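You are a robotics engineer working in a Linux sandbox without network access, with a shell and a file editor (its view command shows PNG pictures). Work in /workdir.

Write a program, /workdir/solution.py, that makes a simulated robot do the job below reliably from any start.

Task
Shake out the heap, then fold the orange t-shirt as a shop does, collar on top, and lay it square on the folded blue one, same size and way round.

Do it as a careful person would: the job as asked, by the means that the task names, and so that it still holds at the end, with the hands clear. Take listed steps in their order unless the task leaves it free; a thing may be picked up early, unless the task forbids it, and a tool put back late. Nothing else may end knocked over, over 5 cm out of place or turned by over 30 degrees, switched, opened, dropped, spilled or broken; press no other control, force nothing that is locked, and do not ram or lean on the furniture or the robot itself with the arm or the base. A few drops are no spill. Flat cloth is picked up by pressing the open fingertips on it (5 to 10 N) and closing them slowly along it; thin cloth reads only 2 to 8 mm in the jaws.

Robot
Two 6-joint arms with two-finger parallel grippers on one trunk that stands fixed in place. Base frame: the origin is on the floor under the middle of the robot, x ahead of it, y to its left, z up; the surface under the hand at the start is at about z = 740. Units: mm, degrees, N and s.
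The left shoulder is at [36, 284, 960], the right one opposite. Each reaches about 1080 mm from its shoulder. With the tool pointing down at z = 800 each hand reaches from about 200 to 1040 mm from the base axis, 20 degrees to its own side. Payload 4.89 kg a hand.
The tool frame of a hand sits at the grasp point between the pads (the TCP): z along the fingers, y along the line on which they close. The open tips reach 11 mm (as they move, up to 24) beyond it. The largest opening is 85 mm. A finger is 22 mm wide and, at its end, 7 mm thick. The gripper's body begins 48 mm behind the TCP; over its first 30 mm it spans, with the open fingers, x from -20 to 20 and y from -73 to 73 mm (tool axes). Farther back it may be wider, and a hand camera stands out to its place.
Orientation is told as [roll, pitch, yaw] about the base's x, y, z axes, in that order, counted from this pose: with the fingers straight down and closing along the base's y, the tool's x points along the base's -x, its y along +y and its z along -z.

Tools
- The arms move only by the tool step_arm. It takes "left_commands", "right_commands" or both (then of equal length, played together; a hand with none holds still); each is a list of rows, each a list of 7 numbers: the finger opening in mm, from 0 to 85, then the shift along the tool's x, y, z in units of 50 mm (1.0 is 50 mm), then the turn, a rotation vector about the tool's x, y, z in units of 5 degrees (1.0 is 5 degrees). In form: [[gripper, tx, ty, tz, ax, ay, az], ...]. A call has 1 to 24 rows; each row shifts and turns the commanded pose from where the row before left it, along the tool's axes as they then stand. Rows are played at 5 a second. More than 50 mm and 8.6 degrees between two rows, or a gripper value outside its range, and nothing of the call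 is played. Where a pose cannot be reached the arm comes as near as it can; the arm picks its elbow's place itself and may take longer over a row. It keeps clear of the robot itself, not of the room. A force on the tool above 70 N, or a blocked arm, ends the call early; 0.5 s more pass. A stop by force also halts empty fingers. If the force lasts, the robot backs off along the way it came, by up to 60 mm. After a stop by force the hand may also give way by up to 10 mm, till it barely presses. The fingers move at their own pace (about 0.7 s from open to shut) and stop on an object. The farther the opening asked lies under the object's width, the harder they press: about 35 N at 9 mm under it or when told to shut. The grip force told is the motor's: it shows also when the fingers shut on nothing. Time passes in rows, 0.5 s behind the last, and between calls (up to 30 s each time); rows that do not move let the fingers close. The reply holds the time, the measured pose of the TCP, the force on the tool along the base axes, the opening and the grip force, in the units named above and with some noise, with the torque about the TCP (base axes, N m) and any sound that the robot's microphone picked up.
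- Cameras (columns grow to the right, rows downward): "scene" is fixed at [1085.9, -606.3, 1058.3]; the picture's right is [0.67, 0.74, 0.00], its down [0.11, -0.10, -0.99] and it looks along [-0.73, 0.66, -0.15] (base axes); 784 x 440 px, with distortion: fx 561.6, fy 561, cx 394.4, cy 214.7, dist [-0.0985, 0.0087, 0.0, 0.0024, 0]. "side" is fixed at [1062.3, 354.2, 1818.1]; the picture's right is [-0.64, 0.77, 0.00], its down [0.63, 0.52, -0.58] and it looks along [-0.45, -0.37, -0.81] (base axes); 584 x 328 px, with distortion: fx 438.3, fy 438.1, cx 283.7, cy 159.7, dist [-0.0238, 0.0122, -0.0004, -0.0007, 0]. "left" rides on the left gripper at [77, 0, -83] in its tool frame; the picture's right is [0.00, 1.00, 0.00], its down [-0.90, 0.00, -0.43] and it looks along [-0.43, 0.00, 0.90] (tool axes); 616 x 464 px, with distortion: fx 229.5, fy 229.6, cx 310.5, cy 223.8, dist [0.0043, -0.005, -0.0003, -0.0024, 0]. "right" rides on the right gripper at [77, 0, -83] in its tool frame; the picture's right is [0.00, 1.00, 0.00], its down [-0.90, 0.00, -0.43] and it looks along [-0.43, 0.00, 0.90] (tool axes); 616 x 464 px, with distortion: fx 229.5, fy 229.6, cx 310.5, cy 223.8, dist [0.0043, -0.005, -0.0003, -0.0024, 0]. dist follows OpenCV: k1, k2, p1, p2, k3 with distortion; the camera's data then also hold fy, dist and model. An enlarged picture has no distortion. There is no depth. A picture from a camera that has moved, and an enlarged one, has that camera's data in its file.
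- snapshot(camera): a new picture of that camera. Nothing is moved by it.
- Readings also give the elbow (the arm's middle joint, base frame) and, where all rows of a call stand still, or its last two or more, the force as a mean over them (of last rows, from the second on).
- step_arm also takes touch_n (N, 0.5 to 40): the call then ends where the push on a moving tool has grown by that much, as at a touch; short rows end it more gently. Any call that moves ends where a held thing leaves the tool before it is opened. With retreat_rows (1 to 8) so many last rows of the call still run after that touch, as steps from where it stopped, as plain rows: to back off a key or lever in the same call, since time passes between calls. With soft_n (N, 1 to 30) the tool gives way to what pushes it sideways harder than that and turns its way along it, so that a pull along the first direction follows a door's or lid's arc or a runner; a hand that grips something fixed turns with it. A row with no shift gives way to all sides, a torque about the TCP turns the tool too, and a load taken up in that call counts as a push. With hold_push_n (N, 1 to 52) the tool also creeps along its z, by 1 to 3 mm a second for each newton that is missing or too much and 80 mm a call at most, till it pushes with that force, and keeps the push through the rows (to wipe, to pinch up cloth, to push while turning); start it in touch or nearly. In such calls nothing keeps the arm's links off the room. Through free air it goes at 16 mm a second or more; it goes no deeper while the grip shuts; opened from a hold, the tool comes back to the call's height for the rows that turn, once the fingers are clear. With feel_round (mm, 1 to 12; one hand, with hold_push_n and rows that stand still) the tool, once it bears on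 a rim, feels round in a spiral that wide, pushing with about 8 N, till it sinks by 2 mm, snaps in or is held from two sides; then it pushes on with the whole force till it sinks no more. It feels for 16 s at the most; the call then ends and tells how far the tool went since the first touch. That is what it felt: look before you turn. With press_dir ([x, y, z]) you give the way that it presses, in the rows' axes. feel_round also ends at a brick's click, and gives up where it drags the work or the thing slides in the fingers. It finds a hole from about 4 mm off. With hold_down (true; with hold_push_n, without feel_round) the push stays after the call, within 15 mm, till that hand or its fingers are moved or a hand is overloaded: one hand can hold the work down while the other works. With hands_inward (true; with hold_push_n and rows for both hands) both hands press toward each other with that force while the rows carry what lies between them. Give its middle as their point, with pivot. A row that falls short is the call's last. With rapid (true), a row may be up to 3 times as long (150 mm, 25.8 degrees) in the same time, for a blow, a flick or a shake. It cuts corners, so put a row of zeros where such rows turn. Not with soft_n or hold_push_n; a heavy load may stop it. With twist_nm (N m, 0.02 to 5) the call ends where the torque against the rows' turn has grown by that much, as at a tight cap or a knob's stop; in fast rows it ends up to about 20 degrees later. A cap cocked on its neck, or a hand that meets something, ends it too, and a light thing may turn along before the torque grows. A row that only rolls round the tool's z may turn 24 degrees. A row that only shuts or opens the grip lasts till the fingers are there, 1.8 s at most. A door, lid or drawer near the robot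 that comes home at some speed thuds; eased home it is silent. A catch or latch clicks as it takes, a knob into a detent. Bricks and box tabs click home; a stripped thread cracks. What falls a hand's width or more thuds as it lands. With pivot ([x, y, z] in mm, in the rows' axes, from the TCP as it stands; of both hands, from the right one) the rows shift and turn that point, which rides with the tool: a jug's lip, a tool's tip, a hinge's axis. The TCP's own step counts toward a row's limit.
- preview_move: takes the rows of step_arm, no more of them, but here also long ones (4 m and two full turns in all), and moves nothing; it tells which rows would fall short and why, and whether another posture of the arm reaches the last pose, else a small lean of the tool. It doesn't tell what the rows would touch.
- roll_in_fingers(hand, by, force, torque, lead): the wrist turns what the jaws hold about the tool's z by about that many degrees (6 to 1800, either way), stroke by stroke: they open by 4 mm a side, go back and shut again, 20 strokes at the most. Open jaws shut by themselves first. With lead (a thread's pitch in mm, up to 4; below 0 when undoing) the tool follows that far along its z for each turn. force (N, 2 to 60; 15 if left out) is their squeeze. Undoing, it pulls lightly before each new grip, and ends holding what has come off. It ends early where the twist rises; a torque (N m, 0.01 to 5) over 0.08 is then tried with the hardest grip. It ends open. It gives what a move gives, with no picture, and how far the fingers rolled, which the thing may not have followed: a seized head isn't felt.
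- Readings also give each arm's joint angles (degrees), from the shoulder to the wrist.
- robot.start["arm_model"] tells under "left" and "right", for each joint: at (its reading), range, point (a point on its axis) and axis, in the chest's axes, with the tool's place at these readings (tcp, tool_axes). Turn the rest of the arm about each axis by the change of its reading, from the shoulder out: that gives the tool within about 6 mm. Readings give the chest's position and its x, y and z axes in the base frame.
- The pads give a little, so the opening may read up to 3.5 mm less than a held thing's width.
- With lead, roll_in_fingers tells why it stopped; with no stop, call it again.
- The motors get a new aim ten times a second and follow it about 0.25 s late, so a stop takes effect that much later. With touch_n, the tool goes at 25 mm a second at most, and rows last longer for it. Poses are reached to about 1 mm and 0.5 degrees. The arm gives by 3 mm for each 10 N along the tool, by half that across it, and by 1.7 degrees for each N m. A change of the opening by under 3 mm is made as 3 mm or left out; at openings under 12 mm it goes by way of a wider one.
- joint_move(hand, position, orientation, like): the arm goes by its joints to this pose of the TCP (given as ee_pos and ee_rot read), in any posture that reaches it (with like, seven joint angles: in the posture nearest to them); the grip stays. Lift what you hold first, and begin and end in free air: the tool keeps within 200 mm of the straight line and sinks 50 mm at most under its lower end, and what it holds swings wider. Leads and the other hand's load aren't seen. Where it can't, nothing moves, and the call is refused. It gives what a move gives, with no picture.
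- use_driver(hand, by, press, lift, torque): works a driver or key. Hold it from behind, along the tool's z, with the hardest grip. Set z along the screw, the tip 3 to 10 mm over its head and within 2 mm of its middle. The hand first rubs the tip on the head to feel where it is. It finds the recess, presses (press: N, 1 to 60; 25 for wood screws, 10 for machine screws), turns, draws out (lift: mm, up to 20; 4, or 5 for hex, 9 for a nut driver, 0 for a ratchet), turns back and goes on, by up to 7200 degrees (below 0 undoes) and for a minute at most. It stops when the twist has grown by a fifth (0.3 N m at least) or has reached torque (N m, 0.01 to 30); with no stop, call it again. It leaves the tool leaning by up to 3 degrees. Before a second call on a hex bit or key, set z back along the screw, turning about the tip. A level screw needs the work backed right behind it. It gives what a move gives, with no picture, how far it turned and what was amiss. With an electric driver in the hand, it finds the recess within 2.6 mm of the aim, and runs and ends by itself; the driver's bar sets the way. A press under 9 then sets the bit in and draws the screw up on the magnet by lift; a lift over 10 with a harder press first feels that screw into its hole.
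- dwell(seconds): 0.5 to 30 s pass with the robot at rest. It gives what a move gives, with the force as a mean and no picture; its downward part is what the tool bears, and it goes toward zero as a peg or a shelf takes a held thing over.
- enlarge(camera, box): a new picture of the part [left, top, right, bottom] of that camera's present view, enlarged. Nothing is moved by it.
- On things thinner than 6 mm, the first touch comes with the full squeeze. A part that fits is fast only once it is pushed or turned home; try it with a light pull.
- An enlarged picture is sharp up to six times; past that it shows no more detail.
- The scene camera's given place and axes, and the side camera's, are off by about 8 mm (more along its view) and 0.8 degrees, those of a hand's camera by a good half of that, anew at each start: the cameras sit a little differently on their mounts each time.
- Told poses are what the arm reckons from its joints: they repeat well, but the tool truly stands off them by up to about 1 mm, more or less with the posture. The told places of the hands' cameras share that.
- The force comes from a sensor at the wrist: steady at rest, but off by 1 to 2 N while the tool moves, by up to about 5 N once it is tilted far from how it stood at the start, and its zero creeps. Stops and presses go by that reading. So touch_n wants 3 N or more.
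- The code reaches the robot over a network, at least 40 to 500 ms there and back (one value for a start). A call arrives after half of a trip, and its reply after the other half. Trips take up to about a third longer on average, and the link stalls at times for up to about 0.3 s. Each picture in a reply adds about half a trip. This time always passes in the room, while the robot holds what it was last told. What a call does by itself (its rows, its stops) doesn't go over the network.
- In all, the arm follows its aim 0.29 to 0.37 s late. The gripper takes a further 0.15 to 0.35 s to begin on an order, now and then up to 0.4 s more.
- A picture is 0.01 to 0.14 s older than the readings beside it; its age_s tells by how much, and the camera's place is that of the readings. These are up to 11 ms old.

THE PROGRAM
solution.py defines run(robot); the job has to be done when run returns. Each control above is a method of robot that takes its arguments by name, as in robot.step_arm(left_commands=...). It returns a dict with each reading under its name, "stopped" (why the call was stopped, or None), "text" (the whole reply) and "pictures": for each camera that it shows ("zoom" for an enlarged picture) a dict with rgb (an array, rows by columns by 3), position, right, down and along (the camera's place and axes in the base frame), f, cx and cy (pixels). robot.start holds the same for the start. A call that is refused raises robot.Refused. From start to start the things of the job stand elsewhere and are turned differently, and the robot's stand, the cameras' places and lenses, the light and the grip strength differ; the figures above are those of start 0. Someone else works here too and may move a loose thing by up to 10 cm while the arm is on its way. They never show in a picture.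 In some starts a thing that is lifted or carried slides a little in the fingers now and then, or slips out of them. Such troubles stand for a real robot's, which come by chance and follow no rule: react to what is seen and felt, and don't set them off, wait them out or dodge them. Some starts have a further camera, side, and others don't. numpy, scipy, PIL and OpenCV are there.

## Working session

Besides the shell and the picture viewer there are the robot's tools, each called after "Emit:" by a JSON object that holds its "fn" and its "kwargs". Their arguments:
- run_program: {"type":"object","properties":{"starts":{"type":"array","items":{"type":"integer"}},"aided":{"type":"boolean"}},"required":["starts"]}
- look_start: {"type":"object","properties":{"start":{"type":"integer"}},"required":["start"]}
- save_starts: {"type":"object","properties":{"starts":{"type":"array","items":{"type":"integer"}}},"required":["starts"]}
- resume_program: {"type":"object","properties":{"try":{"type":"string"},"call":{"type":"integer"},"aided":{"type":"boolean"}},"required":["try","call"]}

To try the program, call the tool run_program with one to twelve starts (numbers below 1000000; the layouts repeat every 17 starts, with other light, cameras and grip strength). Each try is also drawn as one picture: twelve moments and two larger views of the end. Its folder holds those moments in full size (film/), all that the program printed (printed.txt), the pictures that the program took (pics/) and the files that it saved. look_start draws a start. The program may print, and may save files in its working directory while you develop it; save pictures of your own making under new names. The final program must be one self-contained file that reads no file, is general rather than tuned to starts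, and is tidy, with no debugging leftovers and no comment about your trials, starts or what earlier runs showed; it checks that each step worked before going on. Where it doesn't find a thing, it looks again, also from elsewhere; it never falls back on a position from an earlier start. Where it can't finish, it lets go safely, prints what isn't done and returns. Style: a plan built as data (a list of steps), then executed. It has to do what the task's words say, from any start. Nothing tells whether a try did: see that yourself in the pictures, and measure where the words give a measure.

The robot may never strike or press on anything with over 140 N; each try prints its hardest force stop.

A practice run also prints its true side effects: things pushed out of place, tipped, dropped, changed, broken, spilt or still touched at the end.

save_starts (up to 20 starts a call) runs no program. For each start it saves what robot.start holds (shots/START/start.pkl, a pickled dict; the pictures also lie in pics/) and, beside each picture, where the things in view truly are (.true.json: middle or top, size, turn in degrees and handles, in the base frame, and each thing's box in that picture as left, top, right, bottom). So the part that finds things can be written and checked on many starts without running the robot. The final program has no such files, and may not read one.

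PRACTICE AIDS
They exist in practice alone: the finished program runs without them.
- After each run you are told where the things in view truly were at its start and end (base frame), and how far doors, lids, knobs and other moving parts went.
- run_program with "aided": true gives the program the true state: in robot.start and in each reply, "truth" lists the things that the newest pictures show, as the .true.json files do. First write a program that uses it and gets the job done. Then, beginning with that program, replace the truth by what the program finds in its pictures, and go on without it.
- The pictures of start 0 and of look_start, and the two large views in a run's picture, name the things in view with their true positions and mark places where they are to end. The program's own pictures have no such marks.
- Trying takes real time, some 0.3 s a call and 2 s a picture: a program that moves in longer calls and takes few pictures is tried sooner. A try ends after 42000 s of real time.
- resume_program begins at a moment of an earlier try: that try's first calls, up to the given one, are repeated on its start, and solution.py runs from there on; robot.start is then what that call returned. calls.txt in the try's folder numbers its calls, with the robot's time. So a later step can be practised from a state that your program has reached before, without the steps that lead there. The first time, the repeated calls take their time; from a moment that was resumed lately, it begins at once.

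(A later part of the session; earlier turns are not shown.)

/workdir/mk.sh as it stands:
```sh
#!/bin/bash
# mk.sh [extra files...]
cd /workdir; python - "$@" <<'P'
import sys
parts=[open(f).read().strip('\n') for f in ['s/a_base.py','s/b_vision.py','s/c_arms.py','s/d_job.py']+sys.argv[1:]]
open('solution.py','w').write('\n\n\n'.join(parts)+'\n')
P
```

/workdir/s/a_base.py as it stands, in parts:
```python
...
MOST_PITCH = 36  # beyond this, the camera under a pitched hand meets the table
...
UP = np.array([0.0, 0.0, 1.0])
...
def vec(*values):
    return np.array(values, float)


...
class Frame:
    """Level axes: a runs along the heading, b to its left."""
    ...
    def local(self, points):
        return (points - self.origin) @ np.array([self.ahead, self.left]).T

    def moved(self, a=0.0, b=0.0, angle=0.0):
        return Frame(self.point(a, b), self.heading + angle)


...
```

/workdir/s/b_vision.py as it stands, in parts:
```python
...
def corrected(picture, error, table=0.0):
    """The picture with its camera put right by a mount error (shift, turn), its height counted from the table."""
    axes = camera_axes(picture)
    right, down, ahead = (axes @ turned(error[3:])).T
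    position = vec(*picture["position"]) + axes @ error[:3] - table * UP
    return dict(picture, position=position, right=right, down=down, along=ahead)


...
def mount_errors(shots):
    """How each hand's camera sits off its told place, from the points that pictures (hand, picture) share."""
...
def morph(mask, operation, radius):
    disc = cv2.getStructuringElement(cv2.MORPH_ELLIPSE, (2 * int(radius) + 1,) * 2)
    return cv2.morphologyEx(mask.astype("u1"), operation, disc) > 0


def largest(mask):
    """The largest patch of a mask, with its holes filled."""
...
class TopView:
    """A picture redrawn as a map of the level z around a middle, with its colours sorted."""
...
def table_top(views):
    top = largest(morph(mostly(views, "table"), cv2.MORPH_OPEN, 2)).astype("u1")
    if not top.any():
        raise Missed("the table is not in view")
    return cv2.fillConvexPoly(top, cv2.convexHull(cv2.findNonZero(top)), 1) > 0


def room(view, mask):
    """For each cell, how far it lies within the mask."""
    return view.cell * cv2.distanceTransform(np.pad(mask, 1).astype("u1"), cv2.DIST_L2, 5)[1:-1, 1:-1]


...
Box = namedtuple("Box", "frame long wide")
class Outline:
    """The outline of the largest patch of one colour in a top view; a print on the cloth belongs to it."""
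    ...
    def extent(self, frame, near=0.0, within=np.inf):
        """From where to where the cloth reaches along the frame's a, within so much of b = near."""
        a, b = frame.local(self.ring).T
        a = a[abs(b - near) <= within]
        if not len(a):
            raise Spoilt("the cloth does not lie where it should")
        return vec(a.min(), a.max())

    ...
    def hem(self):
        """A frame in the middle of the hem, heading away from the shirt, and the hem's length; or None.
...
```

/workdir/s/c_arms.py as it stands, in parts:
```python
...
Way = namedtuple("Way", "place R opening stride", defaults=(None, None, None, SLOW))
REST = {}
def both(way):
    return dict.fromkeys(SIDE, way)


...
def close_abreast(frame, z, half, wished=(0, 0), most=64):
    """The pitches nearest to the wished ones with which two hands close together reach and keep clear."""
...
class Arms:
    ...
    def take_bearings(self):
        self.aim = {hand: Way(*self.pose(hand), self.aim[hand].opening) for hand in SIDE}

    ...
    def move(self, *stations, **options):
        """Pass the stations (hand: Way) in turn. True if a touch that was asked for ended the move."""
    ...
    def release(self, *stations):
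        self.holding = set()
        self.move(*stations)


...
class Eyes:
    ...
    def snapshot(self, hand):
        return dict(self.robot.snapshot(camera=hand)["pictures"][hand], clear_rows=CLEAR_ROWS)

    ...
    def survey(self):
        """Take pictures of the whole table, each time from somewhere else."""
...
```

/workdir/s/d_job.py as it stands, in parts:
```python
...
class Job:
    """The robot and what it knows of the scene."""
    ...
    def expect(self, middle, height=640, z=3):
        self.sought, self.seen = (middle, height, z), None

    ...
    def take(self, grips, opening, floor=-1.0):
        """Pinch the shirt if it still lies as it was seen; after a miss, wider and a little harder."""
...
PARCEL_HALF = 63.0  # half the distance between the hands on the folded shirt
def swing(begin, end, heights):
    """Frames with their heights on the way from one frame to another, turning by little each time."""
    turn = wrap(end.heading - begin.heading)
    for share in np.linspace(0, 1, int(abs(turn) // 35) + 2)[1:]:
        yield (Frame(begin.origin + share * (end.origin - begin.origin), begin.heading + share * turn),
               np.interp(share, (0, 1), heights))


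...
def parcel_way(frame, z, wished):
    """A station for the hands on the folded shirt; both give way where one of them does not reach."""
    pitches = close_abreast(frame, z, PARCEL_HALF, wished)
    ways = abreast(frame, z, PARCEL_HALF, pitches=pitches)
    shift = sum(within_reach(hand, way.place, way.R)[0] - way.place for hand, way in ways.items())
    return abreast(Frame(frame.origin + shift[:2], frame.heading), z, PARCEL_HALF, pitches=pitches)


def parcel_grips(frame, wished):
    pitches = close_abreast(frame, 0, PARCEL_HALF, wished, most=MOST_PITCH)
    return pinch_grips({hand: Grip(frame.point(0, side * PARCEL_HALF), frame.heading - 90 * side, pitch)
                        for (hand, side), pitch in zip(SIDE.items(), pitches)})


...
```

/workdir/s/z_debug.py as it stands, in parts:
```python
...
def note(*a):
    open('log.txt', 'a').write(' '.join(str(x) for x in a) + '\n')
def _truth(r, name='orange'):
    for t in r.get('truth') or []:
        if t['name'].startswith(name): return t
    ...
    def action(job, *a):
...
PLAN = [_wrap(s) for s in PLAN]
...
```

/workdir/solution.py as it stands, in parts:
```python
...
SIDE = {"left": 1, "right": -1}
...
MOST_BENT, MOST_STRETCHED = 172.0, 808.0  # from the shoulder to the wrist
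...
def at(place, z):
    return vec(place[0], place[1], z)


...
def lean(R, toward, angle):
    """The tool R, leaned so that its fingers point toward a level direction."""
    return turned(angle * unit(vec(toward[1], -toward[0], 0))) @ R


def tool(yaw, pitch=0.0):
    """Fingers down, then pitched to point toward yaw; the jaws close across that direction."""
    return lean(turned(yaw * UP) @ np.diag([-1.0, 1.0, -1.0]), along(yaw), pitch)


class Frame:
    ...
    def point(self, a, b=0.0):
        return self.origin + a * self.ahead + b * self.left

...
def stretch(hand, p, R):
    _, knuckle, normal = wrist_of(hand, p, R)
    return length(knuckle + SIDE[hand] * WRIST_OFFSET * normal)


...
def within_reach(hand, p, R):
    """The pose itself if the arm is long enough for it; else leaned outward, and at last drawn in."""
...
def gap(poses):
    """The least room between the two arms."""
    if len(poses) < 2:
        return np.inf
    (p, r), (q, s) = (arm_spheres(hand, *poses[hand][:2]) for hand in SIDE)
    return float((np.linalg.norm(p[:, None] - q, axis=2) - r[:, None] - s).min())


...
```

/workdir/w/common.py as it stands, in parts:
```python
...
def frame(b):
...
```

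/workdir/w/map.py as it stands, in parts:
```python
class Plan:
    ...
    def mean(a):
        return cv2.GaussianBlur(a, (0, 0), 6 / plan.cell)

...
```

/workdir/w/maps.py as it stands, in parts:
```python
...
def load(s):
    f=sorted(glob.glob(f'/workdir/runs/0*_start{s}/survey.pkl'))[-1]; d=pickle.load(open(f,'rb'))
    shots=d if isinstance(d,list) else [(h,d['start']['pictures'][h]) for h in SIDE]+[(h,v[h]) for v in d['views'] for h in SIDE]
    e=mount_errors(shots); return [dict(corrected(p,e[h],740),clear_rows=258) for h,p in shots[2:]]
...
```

View /workdir/w/o.jpg

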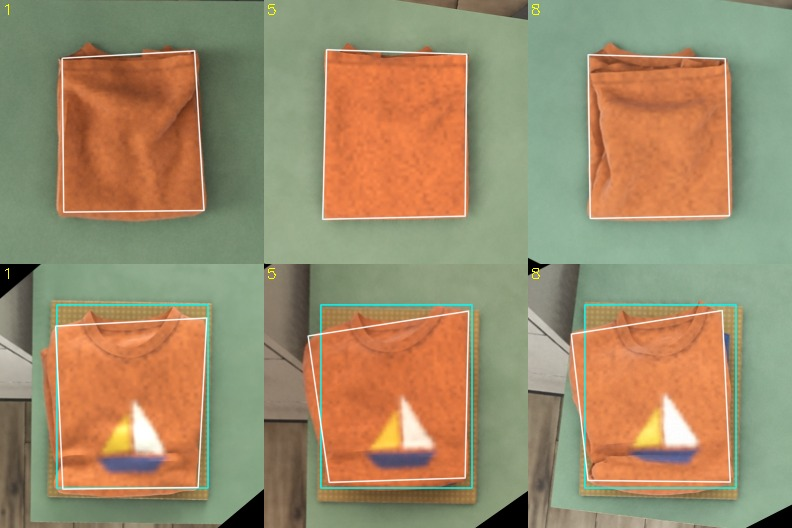

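View /workdir/runs/012_start1/film.png

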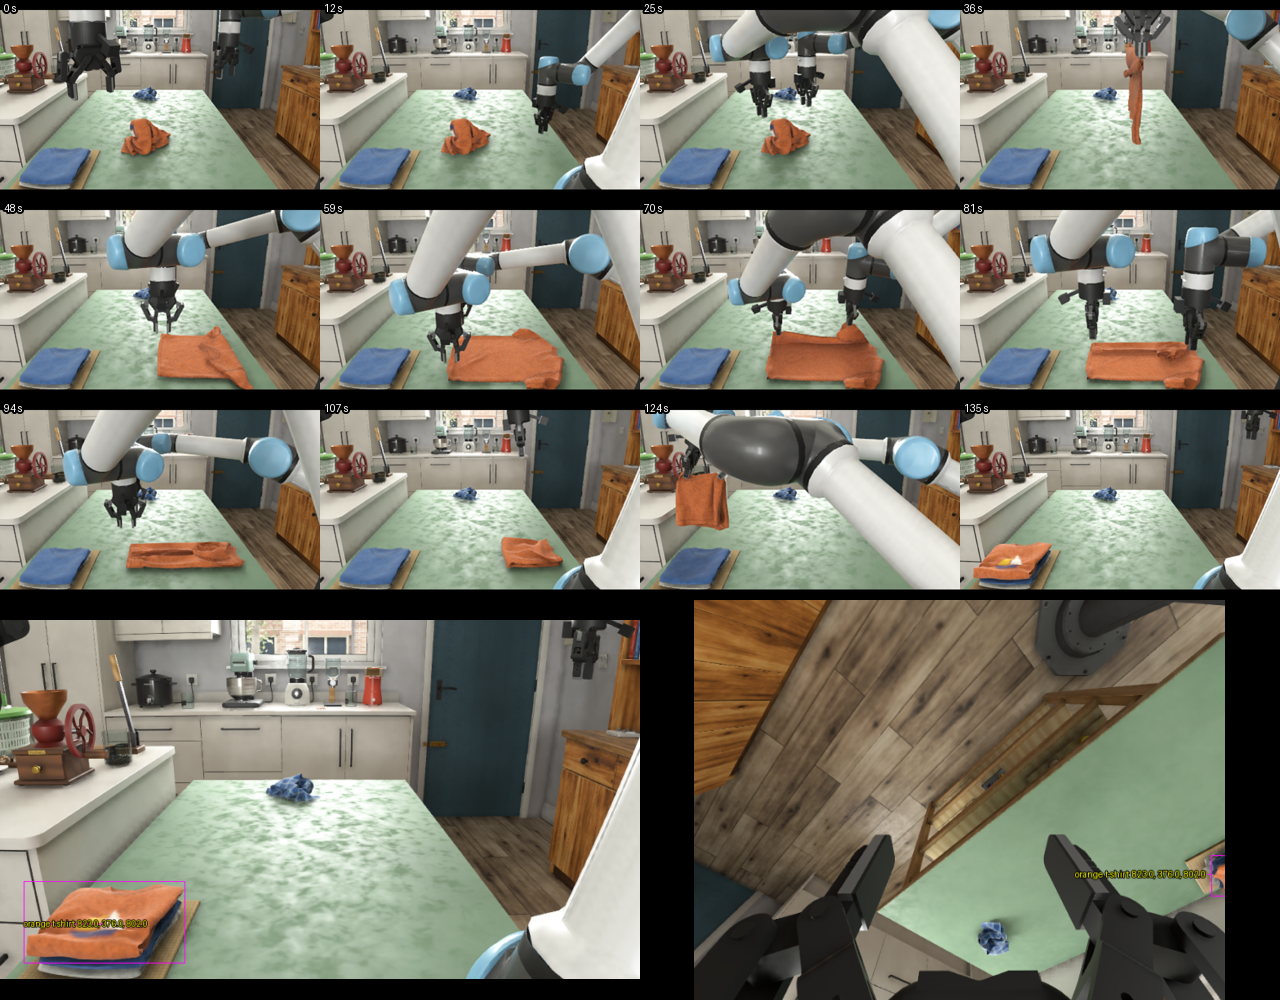

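```bash
cd /workdir && ls runs/010_start3; tail -n 75 runs/010_start3/solution.py | cut -c1-200; for s in 0 2 3 7 10 16; do tail -n 2 runs/010_start$s/printed.txt | cut -c1-500; done
```

```text
calls.txt
film
film.png
log.txt
looks.pkl
pics
printed.txt
solution.py
survey.pkl
    e, f = along(h), along(h + 90)
    oc = np.array(b.truth()['own_corners'])[:, :2]
    l, r = oc[3], oc[2]; a = heading(r - l)
    if key in (7, 10, 2): l = l + 9 * along(a + 180 + 35)
    grab(b, {'left': (l, a, 0), 'right': (r, a + 180, 0)}, high=150, w=35 if key not in (7, 10, 2) else 28)

    def go(*w, **kw):
        return b.move({k: [(at(c + q[0] * e + s * q[2] * f, q[1]), lean(tool(h - 90 * s), e, q[4] if len(q) > 4 else 0), q[3] if len(q) > 3 else 0) for q in w] for k, s in SIDE.items()}, **kw)
    X, H = 60, 205
    go((X, 400, 195), step=80, rapid=True)
    go((X, 450, H), (X, 340, H), (X, 340, H), (X, 450, H), (X, 450, H), (X, 340, H), (X, 340, H), (X, 420, H), step=140, rapid=True); b.log('shake')
    x0 = -170 if key not in (0, 16) else -110
    go((x0 + 280, 330, H), (x0 + 100, 120, H), (x0, 12, H), (x0, 12, H, 45), (x0, 60, H + 20, 45)); b.log('lay')
    look(b, c)
    o, e1, f1, oc = frame(b)
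    grab(b, {k: (o - 12 * e1 + s * 139 * f1, heading(e1) - 90 * s, 0) for k, s in SIDE.items()}, w=28)
    H = 139
    end = [(200, 4, H), (200, 4, H, 30), (204, 60, H, 30)]
    if key in (3, 7):
        go((-60, 200, H), (-170, 330, H), (90, 100, H), *end)
    elif key in (10, 2):
        go((-40, 180, H), (-150, 270, H), (-10, 200, H), (130, 70, H), *end)
    else:
        go((-30, 230, H), (-200, 410, H), (-240, 410, H), (90, 100, H), *end)
    b.log('lay2')
    plan = look(b, c)
    o, e, f, oc = frame(b); q = extent(b, plan, o, e); h = heading(e)
    F = 92
    w, inset, u0, roll, z1, wo, wipe = SIDEV[key]
    for s in (-1, 1):
        vmax = (s * q[:, 1])[q[:, 0] < -200].max()
        band = q[(s * q[:, 1] > vmax - 20) & (q[:, 0] < -200)]
        us = -band[:, 0].mean(); vs = (s * q[abs(q[:, 0] + us) < 10, 1]).max() - inset - 4
        vh = (s * q[abs(q[:, 0] + u0) < 10, 1]).max() - inset
        b.note('   sleeve', vmax, vs, us, vh)
        def land(u, v): return o - u * e + s * v * f, o - u * e + s * (2 * F + 20 - v) * f
        jobs = {'left': land(u0, vh), 'right': land(us, vs)}
        grab(b, {'left': (jobs['left'][0], h + 180, 0), 'right': (jobs['right'][0], h, 0)}, w=w)
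        turn_over(b, jobs, roll=roll, z1={'left': z1, 'right': z1 + (2 if s < 0 else 10)}, w=wo, wipe=wipe)
        plan = look(b, c); frame(b); q = extent(b, plan, o, e)
    a0, a1 = q[:, 0].min(), np.percentile(q[:, 0], 99.5)
    sel = q[q[:, 0] > a1 - 60, 1]; mid = (sel.min() + sel.max()) / 2
    L = 228
    fold = a0 + L
    w, inset, roll, z1, wo, wipe = HEMV[key]
    ag = {s: q[abs(q[:, 1] - mid - s * 62) < 10, 0].max() - inset for s in (1, -1)}
    jobs = {k: (o + ag[s] * e + (mid + s * 62) * f, o + (2 * fold - ag[s] + 38) * e + (mid + s * 62) * f) for k, s in SIDE.items()}
    grab(b, {k: (jobs[k][0], h - 90 * s, 14) for k, s in SIDE.items()}, w=w, low=0.0)
    turn_over(b, jobs, k=0.85, z1=z1, n=8, roll=roll, w=wo, wipe=wipe)
    plan = look(b, o + (a0 + L / 2) * e, 220, 480, 755); frame(b); q = extent(b, plan, o, e)
    a1 = np.percentile(q[:, 0], 99.5)
    sel = q[q[:, 0] > a1 - 60, 1]; mid = (sel.min() + sel.max()) / 2
    g = o + (a1 - 13) * e + mid * f
    pc, ph = P(*PILE[key][:2]), PILE[key][2]; d = along(ph); df = along(ph + 90)
    toe = {'left': {10: -8, 2: 0}.get(key, 0), 'right': {16: 35, 7: 30, 10: 30}.get(key, 22)}
    Y = 64
    grab(b, {k: (g + s * Y * f, h - 90 * s, toe[k]) for k, s in SIDE.items()}, w=50, low=3.0)
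    def W(p, z, hd, roll=0, w=0):
        out = {}
        for k, s in SIDE.items():
            q = at(p + s * Y * along(hd + 90), z)
            Rs = [lean(lean(tool(hd - 90 * s), along(hd - 90 * s), t), along(hd), roll * (k == 'left' or key not in (16, 7))) for t in range(toe[k], 64)]
            ok = [R for R in Rs if stretch(k, q, R) < 806]
            out[k] = (q, ok[0] if ok and k == 'right' else Rs[0] if k == 'left' else Rs[-1], w)
        return out
    def run_(*ws, **kw): b.move({k: [w[k] for w in ws] for k in SIDE}, **kw)
    run_(W(g - 40 * e, 110, h), W(g - 130 * e, 210, h), W(g - 150 * e, 270, h)); b.log('lifted')
    T = {10: 0, 2: 10, 3: 10, 0: 25, 7: 15, 16: 0}[key]
    off = -25 * df if key == 16 else 0
    run_(W((g - 150 * e + pc + 150 * d) / 2, 290, (h + ph) / 2), W(pc + 160 * d + off, 290, ph), W(pc + 160 * d + off, 235, ph), W(pc + 20 * d, 190, ph, T)); b.log('over'); b.snap('scene')
    end = pc - 104 * d
    z = {10: 62, 2: 62, 3: 70, 0: 66, 7: 62, 16: 66}[key]
    run_(W(pc - 60 * d, 110, ph, T), W(end, z, ph, T), W(end, z, ph, T, 36), W(end - 18 * d, z + 14, ph, T, 36), W(end - 18 * d, 150, ph, T, 36)); b.log('laid')
    plan = look(b, pc, 220, 450, 805); frame(b); extent(b, plan, pc - 114 * d, -d)
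    b.snap('scene'); b.snap('side')
```

```bash
cd /workdir && for s in 0 2 3 7 10 16; do tail -n 3 runs/010_start$s/log.txt | cut -c1-420; done; python w/looks.py 010 260 5 7 330
```

```text
    T [[895, 272, 794], [790, 175, 796], [788, 249, 812], [802, 278, 802]] neck [856, 186, 791] open 0.31 top 822.0
   frame [842. 224.] 133 ab [[0, -71], [0, 71], [56, 23], [68, -7], [-37, 16]]
   extent a -226.0 11.0 b [(-210, -67, 88), (-150, -101, 105), (-90, -98, 102), (-30, -89, 96)]
    T [[469, 305, 787], [455, 101, 750], [414, 217, 806], [450, 167, 795]] neck [524, 209, 791] open 0.34 top 823.0
   frame [462. 203.] 176 ab [[0, -102], [0, 102], [49, -11], [10, 37], [-61, -10]]
   extent a -226.0 17.0 b [(-210, -78, 69), (-150, -110, 95), (-90, -107, 111), (-30, -107, 109)]
    T [[527, 298, 802], [533, 173, 796], [481, 273, 810], [481, 224, 798]] neck [575, 240, 791] open 0.31 top 825.0
   frame [530. 236.] -177 ab [[0, -63], [0, 63], [47, -40], [49, 9], [-45, -2]]
   extent a -229.0 19.0 b [(-210, -65, 87), (-150, -102, 98), (-90, -99, 94), (-30, -95, 97)]
    T [[954, 317, 793], [834, 216, 804], [867, 295, 800], [832, 249, 795]] neck [903, 210, 791] open 0.32 top 822.0
   frame [894. 266.] 130 ab [[0, -78], [0, 78], [39, 2], [27, 59], [-49, 29]]
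   extent a -224.0 14.0 b [(-210, -73, 78), (-150, -104, 102), (-90, -104, 95), (-30, -98, 90)]
    T [[446, 352, 787], [452, 161, 796], [388, 267, 798], [412, 220, 797]] neck [493, 236, 791] open 0.33 top 821.0
   frame [449. 256.] -178 ab [[0, -96], [0, 96], [61, -12], [38, 35], [-43, 22]]
   extent a -224.0 18.0 b [(-210, -52, 90), (-150, -107, 110), (-90, -101, 103), (-30, -96, 98)]
    T [[989, 416, 790], [868, 294, 795], [906, 412, 808], [894, 368, 802]] neck [946, 318, 791] open 0.3 top 826.0
   frame [928. 355.] 135 ab [[0, -86], [0, 86], [56, -25], [34, 15], [-38, 14]]
   extent a -222.0 14.0 b [(-210, -54, 85), (-150, -108, 99), (-90, -99, 90), (-30, -92, 86)]
```

View /workdir/w/o.jpg

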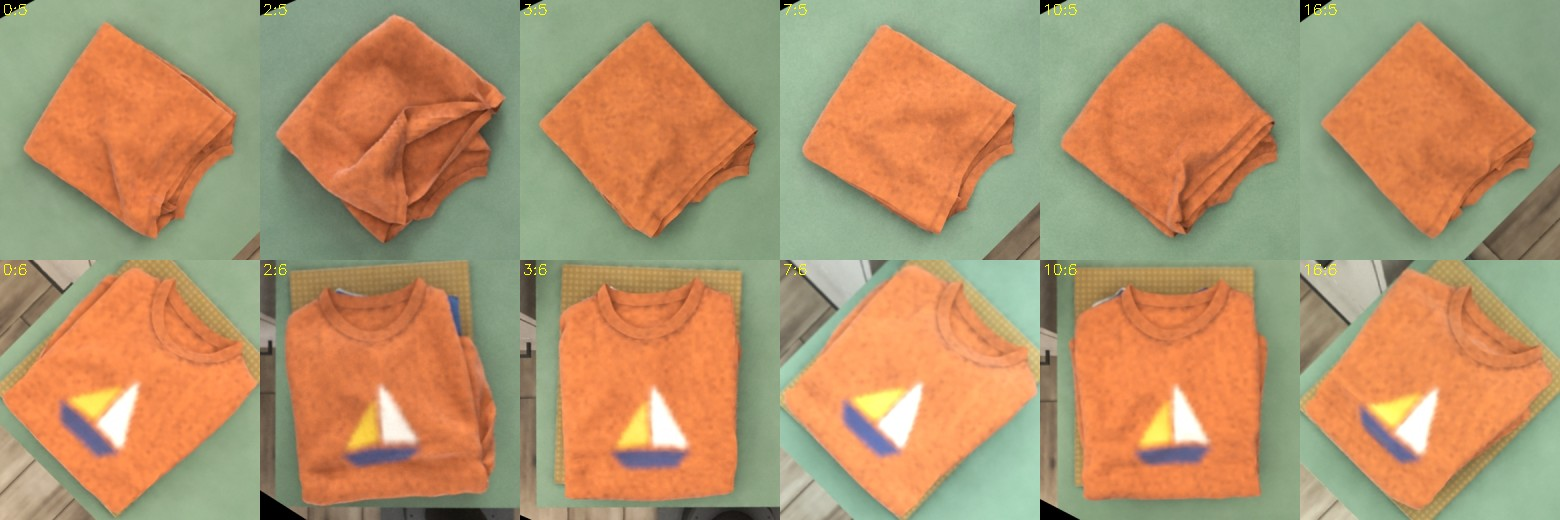

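```bash
cd /workdir && sed -n 52,78p runs/012_start5/calls.txt | cut -c1-110; grep -B2 -A3 "^STEP fold up\|^STEP lay it on" runs/012_start5/log.txt | cut -c1-120 | head -30
```

```text
52 95.5 s step_arm
53 97.9 s step_arm
54 100.3 s step_arm
55 102.9 s step_arm
56 105.3 s step_arm
57 105.5 s enlarge
58 108.8 s step_arm
59 109.0 s snapshot
60 109.4 s snapshot
61 111.6 s step_arm
62 115.2 s step_arm
63 118.1 s step_arm
64 120.7 s step_arm
65 124.1 s step_arm
66 124.4 s enlarge
67 126.8 s step_arm
68 127.0 s enlarge
69 128.5 s step_arm
70 128.8 s enlarge
71 131.9 s step_arm
72 132.1 s snapshot
73 132.5 s snapshot
74 135.2 s step_arm
75 141.0 s step_arm
76 143.4 s step_arm
77 143.7 s snapshot
78 144.1 s snapshot
LOOK 5 orange z 3.0 area 76295 print 0 whole True box [628.9 -68.1] -125.8 441x180 {'centre': [624.0, -79.0, 747.0], 'co
  extent [-432.   13.] [[-79.0, 98.0], [-80.0, 100.0], [-78.0, 102.0], [-74.0, 104.0], [-74.0, 103.0]]
STEP fold up the hem
  109s w1060 n7  |l [699, 138, 150] [0, -14, -36] F[0, 0, 1] w34.4 |r [802, 65, 149] [-4, -11, 145] F[0, -1, 0] w34.4
   glance 0 0 seen 1.0
   glance 0 0 seen 1.0
--
  124s w1275 n9  |l [421, 602, 417] [0, 0, 0] F[0, 0, 0] w85.2 |r [619, -131, 365] [0, 7, 28] F[0, 0, 0] w84.8
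LOOK 6 orange z 12.0 area 37928 print 0 whole True box [ 573.6 -148.1] -126.2 220x182 {'centre': [580.0, -143.0, 753.0],
STEP lay it on the pile
  127s w1284 n6  |l [891, 389, 344] [0, -8, -8] F[1, 1, 0] w85.2 |r [422, -601, 422] [0, 0, 0] F[0, 0, 0] w84.8
  128s w1291 n3  |l [879, 301, 344] [0, -8, -8] F[0, 0, 0] w85.2 |r [422, -601, 422] [0, 0, 0] F[0, 0, 0] w84.8
LOOK 7 blue z 38.0 area 36773 print 0 whole True box [908.5 295.8] -43.2 219x182 {'centre': [911.0, 292.0, 779.0], 'yaw'
```

```bash
cd /workdir && cat > w/res.py <<'E'
# res.py RUN START LOOK: state of an earlier try as a literal, for resume_program (LOOK: the look at the spread shirt)
import sys,pickle,re,base64,zlib
exec(open('/workdir/s/a_base.py').read()); exec(open('/workdir/s/b_vision.py').read())
d=f'/workdir/runs/{sys.argv[1]}_start{sys.argv[2]}'; shots=pickle.load(open(d+'/survey.pkl','rb')); e=mount_errors(shots)
l=[l for l in open(d+'/log.txt') if l.startswith('  table')][0]; n=[float(x) for x in re.findall(r'-?\d+\.?\d*',l)]
maps=[TopView(corrected(dict(p,clear_rows=258),e[h],n[0]),vec(700,-50),850,0,5.) for h,p in shots[2:]]
on=room(maps[0],table_top(maps)).clip(0,255).astype('u1')
p=pickle.load(open(d+'/looks.pkl','rb'))[int(sys.argv[3])]; p=dict(p,position=p['position']-740*UP)
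v=TopView(p,vec(n[1],n[2]),400,3); o=Outline(v,v.orange); ax=o.hem()[0] if o.hem() else Frame(n[1:3],n[3])
open('/workdir/s/z_state.py','w').write(f'''import base64, zlib
def restore(robot):
    job = Job(robot); n = {n}
    job.arms.table = n[0]; job.arms.take_bearings(); job.eyes.errors = {{h: vec(*v) for h, v in {({h:v.round(3).tolist() for h,v in e.items()})}.items()}}
    job.work = Frame(n[1:3], n[3]); job.pile = Box(Frame(n[4:6], n[6]), n[7], n[8]); job.pile_top = n[9]
    job.map = TopView.__new__(TopView); job.map.corner, job.map.cell = vec(700, -50) - 850, 5.0
    job.on_table = np.frombuffer(zlib.decompress(base64.b64decode({base64.b64encode(zlib.compress(on.tobytes(),9))})), 'u1').reshape({on.shape})
    job.axis = Frame({ax.origin.round(1).tolist()}, {ax.heading:.2f}); job.top = {o.extent(ax)[0]:.1f}
    job.expect(job.work.origin); job.by_the_cuffs = True
    return job
''')
print(n,ax.origin,ax.heading)
E
python w/res.py 012 5 3
cat > s/x1.py <<'E'
def peek(job, tag, F):
    r = job.arms.robot.snapshot(camera='scene'); t = _truth(r)
    if t:
        oc = np.array(t['own_corners'], float); note('PEEK', tag, r.get('time_s'), np.c_[F.local(oc[:, :2]), oc[:, 2] - 740].round().astype(int).tolist(), F.local(np.array(t['neck'][:2])).round(), t['neck'][2] - 740)
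def carry_to_pile(job, edge, to_collar, floor, long):
    arms, end = job.arms, 22 - long / 2
    pitches = close_abreast(job.pile.frame.moved(end), job.pile_top, PARCEL_HALF, (6, 16), most=MOST_PITCH)
    job.take(parcel_grips(edge, pitches), 50, floor + 3); peek(job, 'pinched', edge)
    job.expect(job.pile.frame.origin, 450, job.pile_top + 12)
    lifting = [(edge.moved(to_collar * a), floor + z) for a, z in ((40, 110), (130, 210), (150, 270))]
    for f, z in lifting:
        arms.move(parcel_way(f, z, pitches)); peek(job, f'lift{z}', f)
    arms.move(REST, REST, REST); peek(job, 'rest', f)
    beyond = job.pile.frame.moved(job.pile.long / 2 + 45)
    arms.move(*(parcel_way(frame, z, pitches) for frame, z in swing(lifting[-1][0], beyond, (job.pile_top + 245,) * 2))); peek(job, 'beyond', beyond)
    def station(a, z):
        return parcel_way(job.pile.frame.moved(a), job.pile_top + z, pitches)
    for a, z in (job.pile.long / 2 + 45, 185), (end + 170, 165), (end + 115, 140), (end + 38, 60), (end, 13):
        arms.move(station(a, z)); peek(job, f'lay{z}', job.pile.frame)
    arms.release(both(Way(opening=36)), station(end - 18, 27), station(end - 18, 100))
def run(robot):
    job = restore(robot)
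    for step in PLAN[6:]:
        try: step.action(job, *step.arguments)
        except (Missed, Spoilt) as e: print(e); break
E
./mk.sh s/z_debug.py s/z_state.py s/x1.py
```

```text
[739.9150839902254, 630.0, -80.0, 55.0, 907.48895264, 297.70007324, -43.45433807373047, 226.8253631591797, 190.34002685546875, 49.5] [758.05143673  97.70578474] 55.47858929270501
```

Emit:
{"fn": "resume_program", "kwargs": {"try": "012_start5", "call": 56, "aided": true}}

```text
start 5: the program ran to its end; ended at 170 s after 43 calls; force stops 0; side effects: none; picture: runs/013_start5/film.png
truly, at the start (base frame, mm): orange t-shirt middle [826.0, -89.0, 772.0], its own corners (two of the hem, then the upper outer ends) [[761.0, -44.0, 741.0], [823.0, -82.0, 741.0], [805.0, -197.0, 741.0], [829.0, 6.0, 741.0]], the middle of its top edge [879.0, -158.0, 745.0], 21% lying open
truly, at the end (base frame, mm): orange t-shirt middle [911.0, 305.0, 801.0], its own corners (two of the hem, then the upper outer ends) [[1025.0, 328.0, 756.0], [939.0, 188.0, 803.0], [948.0, 301.0, 807.0], [975.0, 266.0, 795.0]], the middle of its top edge [976.0, 214.0, 791.0], 30% lying open; folded blue t-shirt middle [911.0, 292.0, 779.0], turned -134.0 degrees; folded white t-shirt middle [921.0, 288.0, 758.0], turned -137.0 degrees; wicker mat middle [918.0, 292.0, 744.0], turned -135.0 degrees
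truly, parts that move: odds and ends drawer slides from 0 (shut) to 435 (open) mm: 0 at the start, 0 to 0 on the way, 0 at the end
the shirt lies untidy on the pile, 233 by 221 mm
```

```bash
cd /workdir; grep "PEEK\|^LOOK" runs/013_start5/log.txt | cut -c1-330; tail -n 4 runs/013_start5/log.txt | cut -c1-60; ls runs/013_start5/pics | head -60 | tr '\n' ' '
```

```text
LOOK 0 orange z 3.0 area 76313 print 0 whole True box [629.4 -68.4] -125.7 442x180 {'centre': [624.0, -79.0, 747.0], 'corners': [[684.0, 154.0, 746.0], [457.0, -184.0, 752.0], [582.0, -285.0, 748.0], [827.0, 53.0, 745.0]], 'own_corners': [[726.0, 117.0, 749.0], [768.0, 93.0, 758.0], [534.0, -136.0, 747.0], [596.0, -190.0, 763.0]
LOOK 1 orange z 12.0 area 37387 print 0 whole True box [ 571.8 -147.4] -127.2 217x183 {'centre': [579.0, -144.0, 754.0], 'corners': [[565.0, -14.0, 757.0], [446.0, -180.0, 757.0], [583.0, -280.0, 764.0], [706.0, -121.0, 743.0]], 'own_corners': [[487.0, -212.0, 749.0], [531.0, -247.0, 744.0], [542.0, -127.0, 747.0], [605.0, -183.
LOOK 2 blue z 40.0 area 36412 print 0 whole True box [908.6 296.5] -43.3 218x182 {'centre': [911.0, 292.0, 779.0], 'yaw': -134.0}
PEEK pinched None [[-178, 30, 10], [-181, -30, 4], [-82, 36, 7], [-86, -50, 15]] [-178.  -20.] 2.0
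PEEK lift110.0 None [[-135, 27, 8], [-135, -28, 4], [-41, 37, 21], [-50, -49, 27]] [-132.  -18.] 2.0
PEEK lift210.0 None [[-22, 57, 28], [-17, -41, 17], [5, 31, 100], [-5, -49, 93]] [  6. -13.] 9.0
PEEK lift270.0 None [[-18, 59, 88], [-13, -41, 76], [6, 31, 160], [-2, -49, 153]] [ 12. -14.] 67.0
PEEK rest None [[-18, 59, 88], [-12, -41, 76], [6, 31, 160], [-1, -49, 153]] [ 13. -14.] 67.0
PEEK beyond None [[-32, 133, 121], [-3, -36, 96], [6, 40, 182], [-21, 28, 134]] [22.  7.] 91.0
PEEK lay185 None [[123, 134, 63], [155, -36, 36], [164, 38, 121], [135, 29, 74]] [180.   6.] 31.0
PEEK lay165 None [[62, 128, 40], [143, -45, 29], [105, 29, 96], [106, 28, 56]] [141.  -1.] 18.0
PEEK lay140 None [[53, 110, 17], [144, -47, 42], [77, 32, 84], [100, 27, 55]] [143.  -5.] 23.0
PEEK lay60 None [[66, 97, 16], [121, -50, 64], [45, 35, 68], [83, 27, 56]] [133.  -7.] 49.0
PEEK lay13 None [[63, 106, 18], [95, -58, 66], [24, 29, 67], [68, 23, 56]] [104. -14.] 53.0
LOOK 3 orange z 57.5 area 44024 print 2979 whole True box [915.4 303.9] -40.9 233x221 {'centre': [911.0, 305.0, 801.0], 'corners': [[887.0, 428.0, 806.0], [776.0, 303.0, 802.0], [921.0, 160.0, 807.0], [1043.0, 338.0, 777.0]], 'own_corners': [[1025.0, 328.0, 756.0], [939.0, 188.0, 803.0], [948.0, 301.0, 807.0], [975.0, 266.0, 795
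STEP square it up
  169s w1557 n10  |l [880, 301, 354] [0, -7, -8] F[0, 1, 0] 
LOOK 3 orange z 57.5 area 44024 print 2979 whole True box [9
  TROUBLE Spoilt the shirt lies untidy on the pile, 233 by 2
075_zoom.json 075_zoom.png 078_left.json 078_left.png 079_right.json 079_right.png 087_zoom.json 087_zoom.png 089_zoom.json 089_zoom.png 091_zoom.json 091_zoom.png 094_left.json 094_left.png 095_right.json 095_right.png 097_scene.json 097_scene.png 099_scene.json 099_scene.png 101_scene.json 101_scene.png 103_scene.json 103_scene.png 105_scene.json 105_scene.png 107_scene.json 107_scene.png 109_scene.json 109_scene.png 111_scene.json 111_scene.png 113_scene.json 113_scene.png 115_scene.json 115_scene.png 117_scene.json 117_scene.png 120_zoom.json 120_zoom.png 
```

```bash
cd /workdir && grep -B1 "PEEK" runs/013_start5/log.txt | grep -v "PEEK\|^--" | cut -c1-170; python - <<'E'
import cv2,json,numpy as np,glob
exec(open('/workdir/s/a_base.py').read()); exec(open('/workdir/s/b_vision.py').read())
ims=[]
for f in sorted(glob.glob('runs/013_start5/pics/*_scene.png'))[3:]:
    im=cv2.imread(f); b,g,r=[im[...,i].astype(float)+8 for i in range(3)]
    m=largest(morph((np.log(r/g)>.45)&(np.log(r/b)>.7)&(r>120),cv2.MORPH_OPEN,2)); y,x=np.nonzero(m); cx,cy=int(x.mean()),int(y.mean())
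    im=np.pad(im,((120,120),(120,120),(0,0)))[cy:cy+220,cx+10:cx+230]; ims.append(cv2.resize(im,(400,400)))
cv2.imwrite('w/o.jpg',np.vstack([np.hstack(ims[:4]),np.hstack(ims[4:8])]))
E
```

```text
  137s w971 n6  |l [580, -34, 8] [0, -6, -37] F[1, 0, 8] w6.0 |r [681, -111, 12] [0, -34, 143] F[-2, -2, 15] w6.8
  139s w1013 n3  |l [555, -65, 110] [0, -6, -38] F[0, 0, -1] w6.0 |r [656, -142, 109] [0, -34, 143] F[0, 0, 0] w6.4
  141s w1055 n3  |l [501, -137, 210] [0, -6, -37] F[1, 0, 0] w6.0 |r [602, -213, 209] [0, -34, 143] F[0, 1, 1] w6.4
  143s w1081 n2  |l [489, -153, 271] [0, -6, -38] F[0, 1, 0] w6.0 |r [589, -229, 270] [0, -34, 143] F[0, 0, 0] w6.4
  145s w1111 n3  |l [489, -152, 271] [0, -6, -38] F[0, 0, -1] w6.0 |r [589, -229, 269] [0, -34, 143] F[0, 0, 0] w6.4
  151s w1231 n23  |l [1068, 232, 291] [28, 33, -121] F[0, 0, -1] w5.2 |r [982, 142, 291] [0, -60, 47] F[-1, -1, -1] w6.0
  153s w1277 n2  |l [1067, 233, 231] [24, 31, -123] F[-1, 0, -1] w5.2 |r [982, 141, 230] [0, -56, 47] F[-1, -1, -1] w6.0
  155s w1311 n3  |l [1013, 285, 212] [6, 24, -131] F[-1, -1, -1] w5.2 |r [926, 193, 210] [0, -46, 47] F[-1, -1, -1] w6.0
  157s w1353 n2  |l [972, 323, 186] [0, 14, -133] F[0, 0, -1] w5.2 |r [886, 231, 185] [0, -40, 47] F[-1, -1, -1] w6.0
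  159s w1418 n3  |l [917, 376, 107] [0, -6, -133] F[0, 0, 0] w5.2 |r [831, 283, 105] [0, -36, 47] F[-1, -1, -1] w6.0
  161s w1461 n2  |l [890, 402, 62] [0, -6, -133] F[1, -4, 6] w5.2 |r [806, 307, 63] [0, -34, 47] F[2, -4, 9] w6.0
```

View /workdir/w/o.jpg

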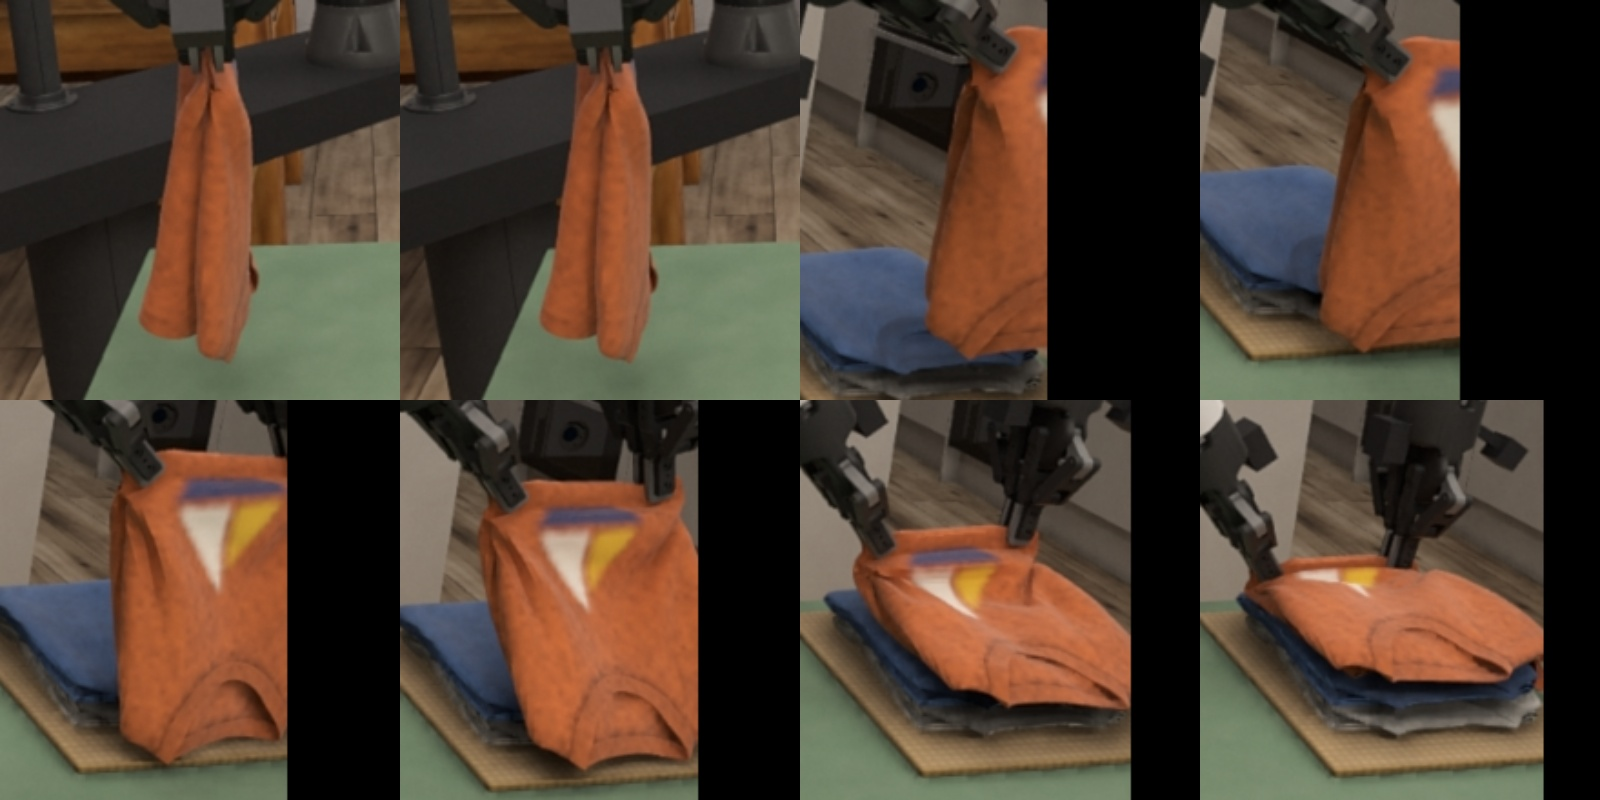

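```bash
cd /workdir && cat > s/x1.py <<'E'
def peek(job, tag, F):
    r = job.arms.robot.snapshot(camera='scene'); t = _truth(r)
    if t:
        oc = np.array(t['own_corners'], float); note('PEEK', tag, np.c_[F.local(oc[:, :2]), oc[:, 2] - 740].round().astype(int).tolist(), F.local(np.array(t['neck'][:2])).round(), t['neck'][2] - 740)

def parcel_way(frame, z, pitches, roll=0):
    def way(hand, pitch, roll):
        side = SIDE[hand]
        return Way(at(frame.point(0, side * PARCEL_HALF), z), lean(tool(frame.heading - 90 * side, pitch), frame.ahead, roll))

    def cost(hand, change, way):
        s = stretch(hand, way.place, way.R)
        return max(change, -3 * change) + 5 * abs(np.clip(s, MOST_BENT, MOST_STRETCHED - 3) - s)

    options = []
    for rolled in range(-30, 46, 5):
        best = {hand: min(((cost(hand, change, w), change, w) for change in range(-20, 31, 2) for w in [way(hand, pitch + change, rolled)]), key=lambda o: o[0])
                for hand, pitch in zip(SIDE, pitches)}
        ways = {hand: b[2] for hand, b in best.items()}
        options.append((sum(b[0] for b in best.values()) + 0.3 * abs(rolled - roll) + 3 * max(38 - gap(ways), 0), rolled, [b[1] for b in best.values()], ways))
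    o = min(options, key=lambda o: o[0]); note('    way', round(o[0]), o[1], o[2], round(gap(o[3])))
    ways = o[3]
    shift = sum(within_reach(hand, way.place, way.R)[0] - way.place for hand, way in ways.items())
    return {hand: way._replace(place=way.place + shift) for hand, way in ways.items()}

def carry_to_pile(job, edge, to_collar, floor, long):
    arms, end = job.arms, 22 - long / 2
    pitches = close_abreast(job.pile.frame.moved(end), job.pile_top, PARCEL_HALF, (6, 16), most=MOST_PITCH)
    job.take(parcel_grips(edge, pitches), 50, floor + 3)
    job.expect(job.pile.frame.origin, 450, job.pile_top + 16)
    lifting = [(edge.moved(to_collar * a), floor + z) for a, z in ((40, 110), (130, 210), (140, 240))]
    beyond = job.pile.frame.moved(job.pile.long / 2 + 15)
    arms.move(*(parcel_way(frame, z, pitches) for frame, z in [*lifting, *swing(lifting[-1][0], beyond, (job.pile_top + 220, job.pile_top + 210))])); peek(job, 'beyond', beyond)
    def station(a, z, roll=20):
        return parcel_way(job.pile.frame.moved(a), job.pile_top + z, pitches, roll)
    arms.move(station(end + 170, 170), station(end + 115, 135), station(end + 38, 60), station(end, 15)); peek(job, 'laid', job.pile.frame)
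    arms.release(both(Way(opening=36)), station(end - 18, 24), station(end - 45, 24), station(end - 45, 100))
def run(robot):
    job = restore(robot)
    job.expect(vec(572, -147), 480, 12)
    for step in PLAN[7:]:
        try: step.action(job, *step.arguments)
        except (Missed, Spoilt) as e: print(e); break
E
cat > s/x0.py <<'E'
def run(robot):
    job = restore(robot)
E
./mk.sh s/z_debug.py s/z_state.py s/x1.py; python - <<'E'
exec(open('/workdir/solution.py').read())
note=lambda *a: print(*a,end=' |')
for c,h in (((907,298),-43),((877,389),-44),((395,245),0),((581,248),0),((469,-59),-3)):
    P=Frame(c,h); pitches=close_abreast(P.moved(-88),50,63,(6,16),most=36); print('\n',c,pitches)
    for a,z,r in ((129,260,0),(82,220,20),(27,185,20),(-50,110,20),(-88,65,20),(-133,74,20),(-133,150,20)): parcel_way(P.moved(a),z,pitches,r)
E
sed -n 56,68p runs/013_start5/calls.txt
```

```text
 (907, 298) (6, 34)
    way 24 40 [0, 12] 94 |    way 10 35 [0, 6] 88 |    way 4 20 [0, 4] 85 |    way 0 20 [0, 0] 81 |    way 0 20 [0, 0] 81 |    way 0 20 [0, 0] 81 |    way 2 20 [0, 2] 83 |
 (877, 389) (6, 36)
    way 48 35 [0, 30] 112 |    way 22 20 [0, 22] 106 |    way 20 20 [0, 20] 104 |    way 22 5 [0, 18] 102 |    way 33 -5 [0, 24] 107 |    way 46 -10 [0, 24] 107 |    way 29 -10 [0, 20] 104 |
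 (395, 245) (-2, 16)
    way 0 0 [0, 0] 48 |    way 0 20 [0, 0] 48 |    way 0 20 [0, 0] 48 |    way 3 10 [0, 0] 48 |    way 6 0 [0, 0] 48 |    way 8 -5 [0, 0] 48 |    way 3 10 [0, 0] 48 |
 (581, 248) (6, 16)
    way 0 0 [0, 0] 59 |    way 0 20 [0, 0] 59 |    way 0 20 [0, 0] 59 |    way 0 20 [0, 0] 59 |    way 0 20 [0, 0] 59 |    way 0 20 [0, 0] 59 |    way 0 20 [0, 0] 59 |
 (469, -59) (6, 16)
    way 0 0 [0, 0] 59 |    way 0 20 [0, 0] 59 |    way 0 20 [0, 0] 59 |    way 0 20 [0, 0] 59 |    way 0 20 [0, 0] 59 |    way 0 20 [0, 0] 59 |    way 0 20 [0, 0] 59 |56 105.3 s step_arm
57 106.7 s step_arm
58 107.0 s enlarge
59 109.6 s step_arm
60 109.8 s snapshot
61 110.2 s snapshot
62 112.9 s step_arm
63 116.6 s step_arm
64 119.4 s step_arm
65 122.0 s step_arm
66 124.8 s step_arm
67 125.2 s enlarge
68 128.3 s step_arm
```

```bash
cd /workdir && sed -i '/job.expect(vec(572/d; s/PLAN\[7:\]/PLAN[6:]/' s/x1.py && ./mk.sh s/z_debug.py s/z_state.py s/x1.py
```

```text
(no output)
```

Emit:
{"fn": "resume_program", "kwargs": {"try": "012_start5", "call": 56, "aided": true}}

```text
start 5: the program ran to its end; ended at 151 s after 26 calls; force stops 0; side effects: none; picture: runs/014_start5/film.png
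truly, at the start (base frame, mm): orange t-shirt middle [826.0, -89.0, 772.0], its own corners (two of the hem, then the upper outer ends) [[761.0, -44.0, 741.0], [823.0, -82.0, 741.0], [805.0, -197.0, 741.0], [829.0, 6.0, 741.0]], the middle of its top edge [879.0, -158.0, 745.0], 21% lying open
truly, at the end (base frame, mm): orange t-shirt middle [903.0, 299.0, 803.0], its own corners (two of the hem, then the upper outer ends) [[1014.0, 276.0, 801.0], [939.0, 200.0, 802.0], [952.0, 302.0, 812.0], [902.0, 243.0, 800.0]], the middle of its top edge [975.0, 210.0, 791.0], 27% lying open; folded blue t-shirt middle [911.0, 292.0, 779.0], turned -134.0 degrees; folded white t-shirt middle [921.0, 288.0, 758.0], turned -136.0 degrees; wicker mat middle [918.0, 292.0, 744.0], turned -135.0 degrees
truly, parts that move: odds and ends drawer slides from 0 (shut) to 435 (open) mm: 0 at the start, 0 to 0 on the way, 0 at the end
The shirt lies on the pile: 227 by 194 mm, its edges within 9 mm.
```

```bash
cd /workdir; grep "PEEK" runs/014_start5/log.txt | cut -c1-330; python w/fin.py 014
```

```text
PEEK beyond [[-6, 53, 71], [9, -44, 73], [18, 32, 147], [10, -40, 136]] [ 35. -17.] 63.0
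PEEK laid [[92, 58, 63], [89, -48, 66], [28, 34, 72], [34, -42, 60]] [109. -15.] 53.0
5  the hem seen 218x183 true 203x174 top 39
5 re it up seen 227x194 true 209x169 top 92 corners [[-105, 84], [-110, -85], [99, -94], [77, 93]] own [[85, 60], [84, -47], [23, 36], [28, -41]] neck [103. -15.]
```

View /workdir/w/o.jpg

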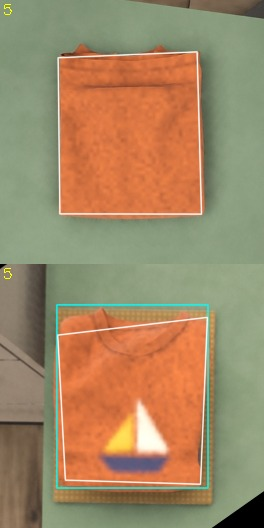

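```bash
cd /workdir && python - <<'E'
import cv2
im=cv2.imread('runs/014_start5/film.png'); print(im.shape); cv2.imwrite('w/o.jpg',im[600:],[1,92])
E
ls runs/014_start5/film runs/014_start5/pics | tr '\n' ' '
```

```text
(1000, 1280, 3)
runs/014_start5/film: 00_103s.png 01_110s.png 02_116s.png 03_116s.png 04_123s.png 05_131s.png 06_140s.png 07_140s.png 08_143s.png 09_143s.png 10_151s.png 11_151s.png  runs/014_start5/pics: 076_zoom.json 076_zoom.png 079_left.json 079_left.png 080_right.json 080_right.png 088_zoom.json 088_zoom.png 090_zoom.json 090_zoom.png 092_zoom.json 092_zoom.png 095_left.json 095_left.png 096_right.json 096_right.png 100_scene.json 100_scene.png 102_scene.json 102_scene.png 105_zoom.json 105_zoom.png 
```

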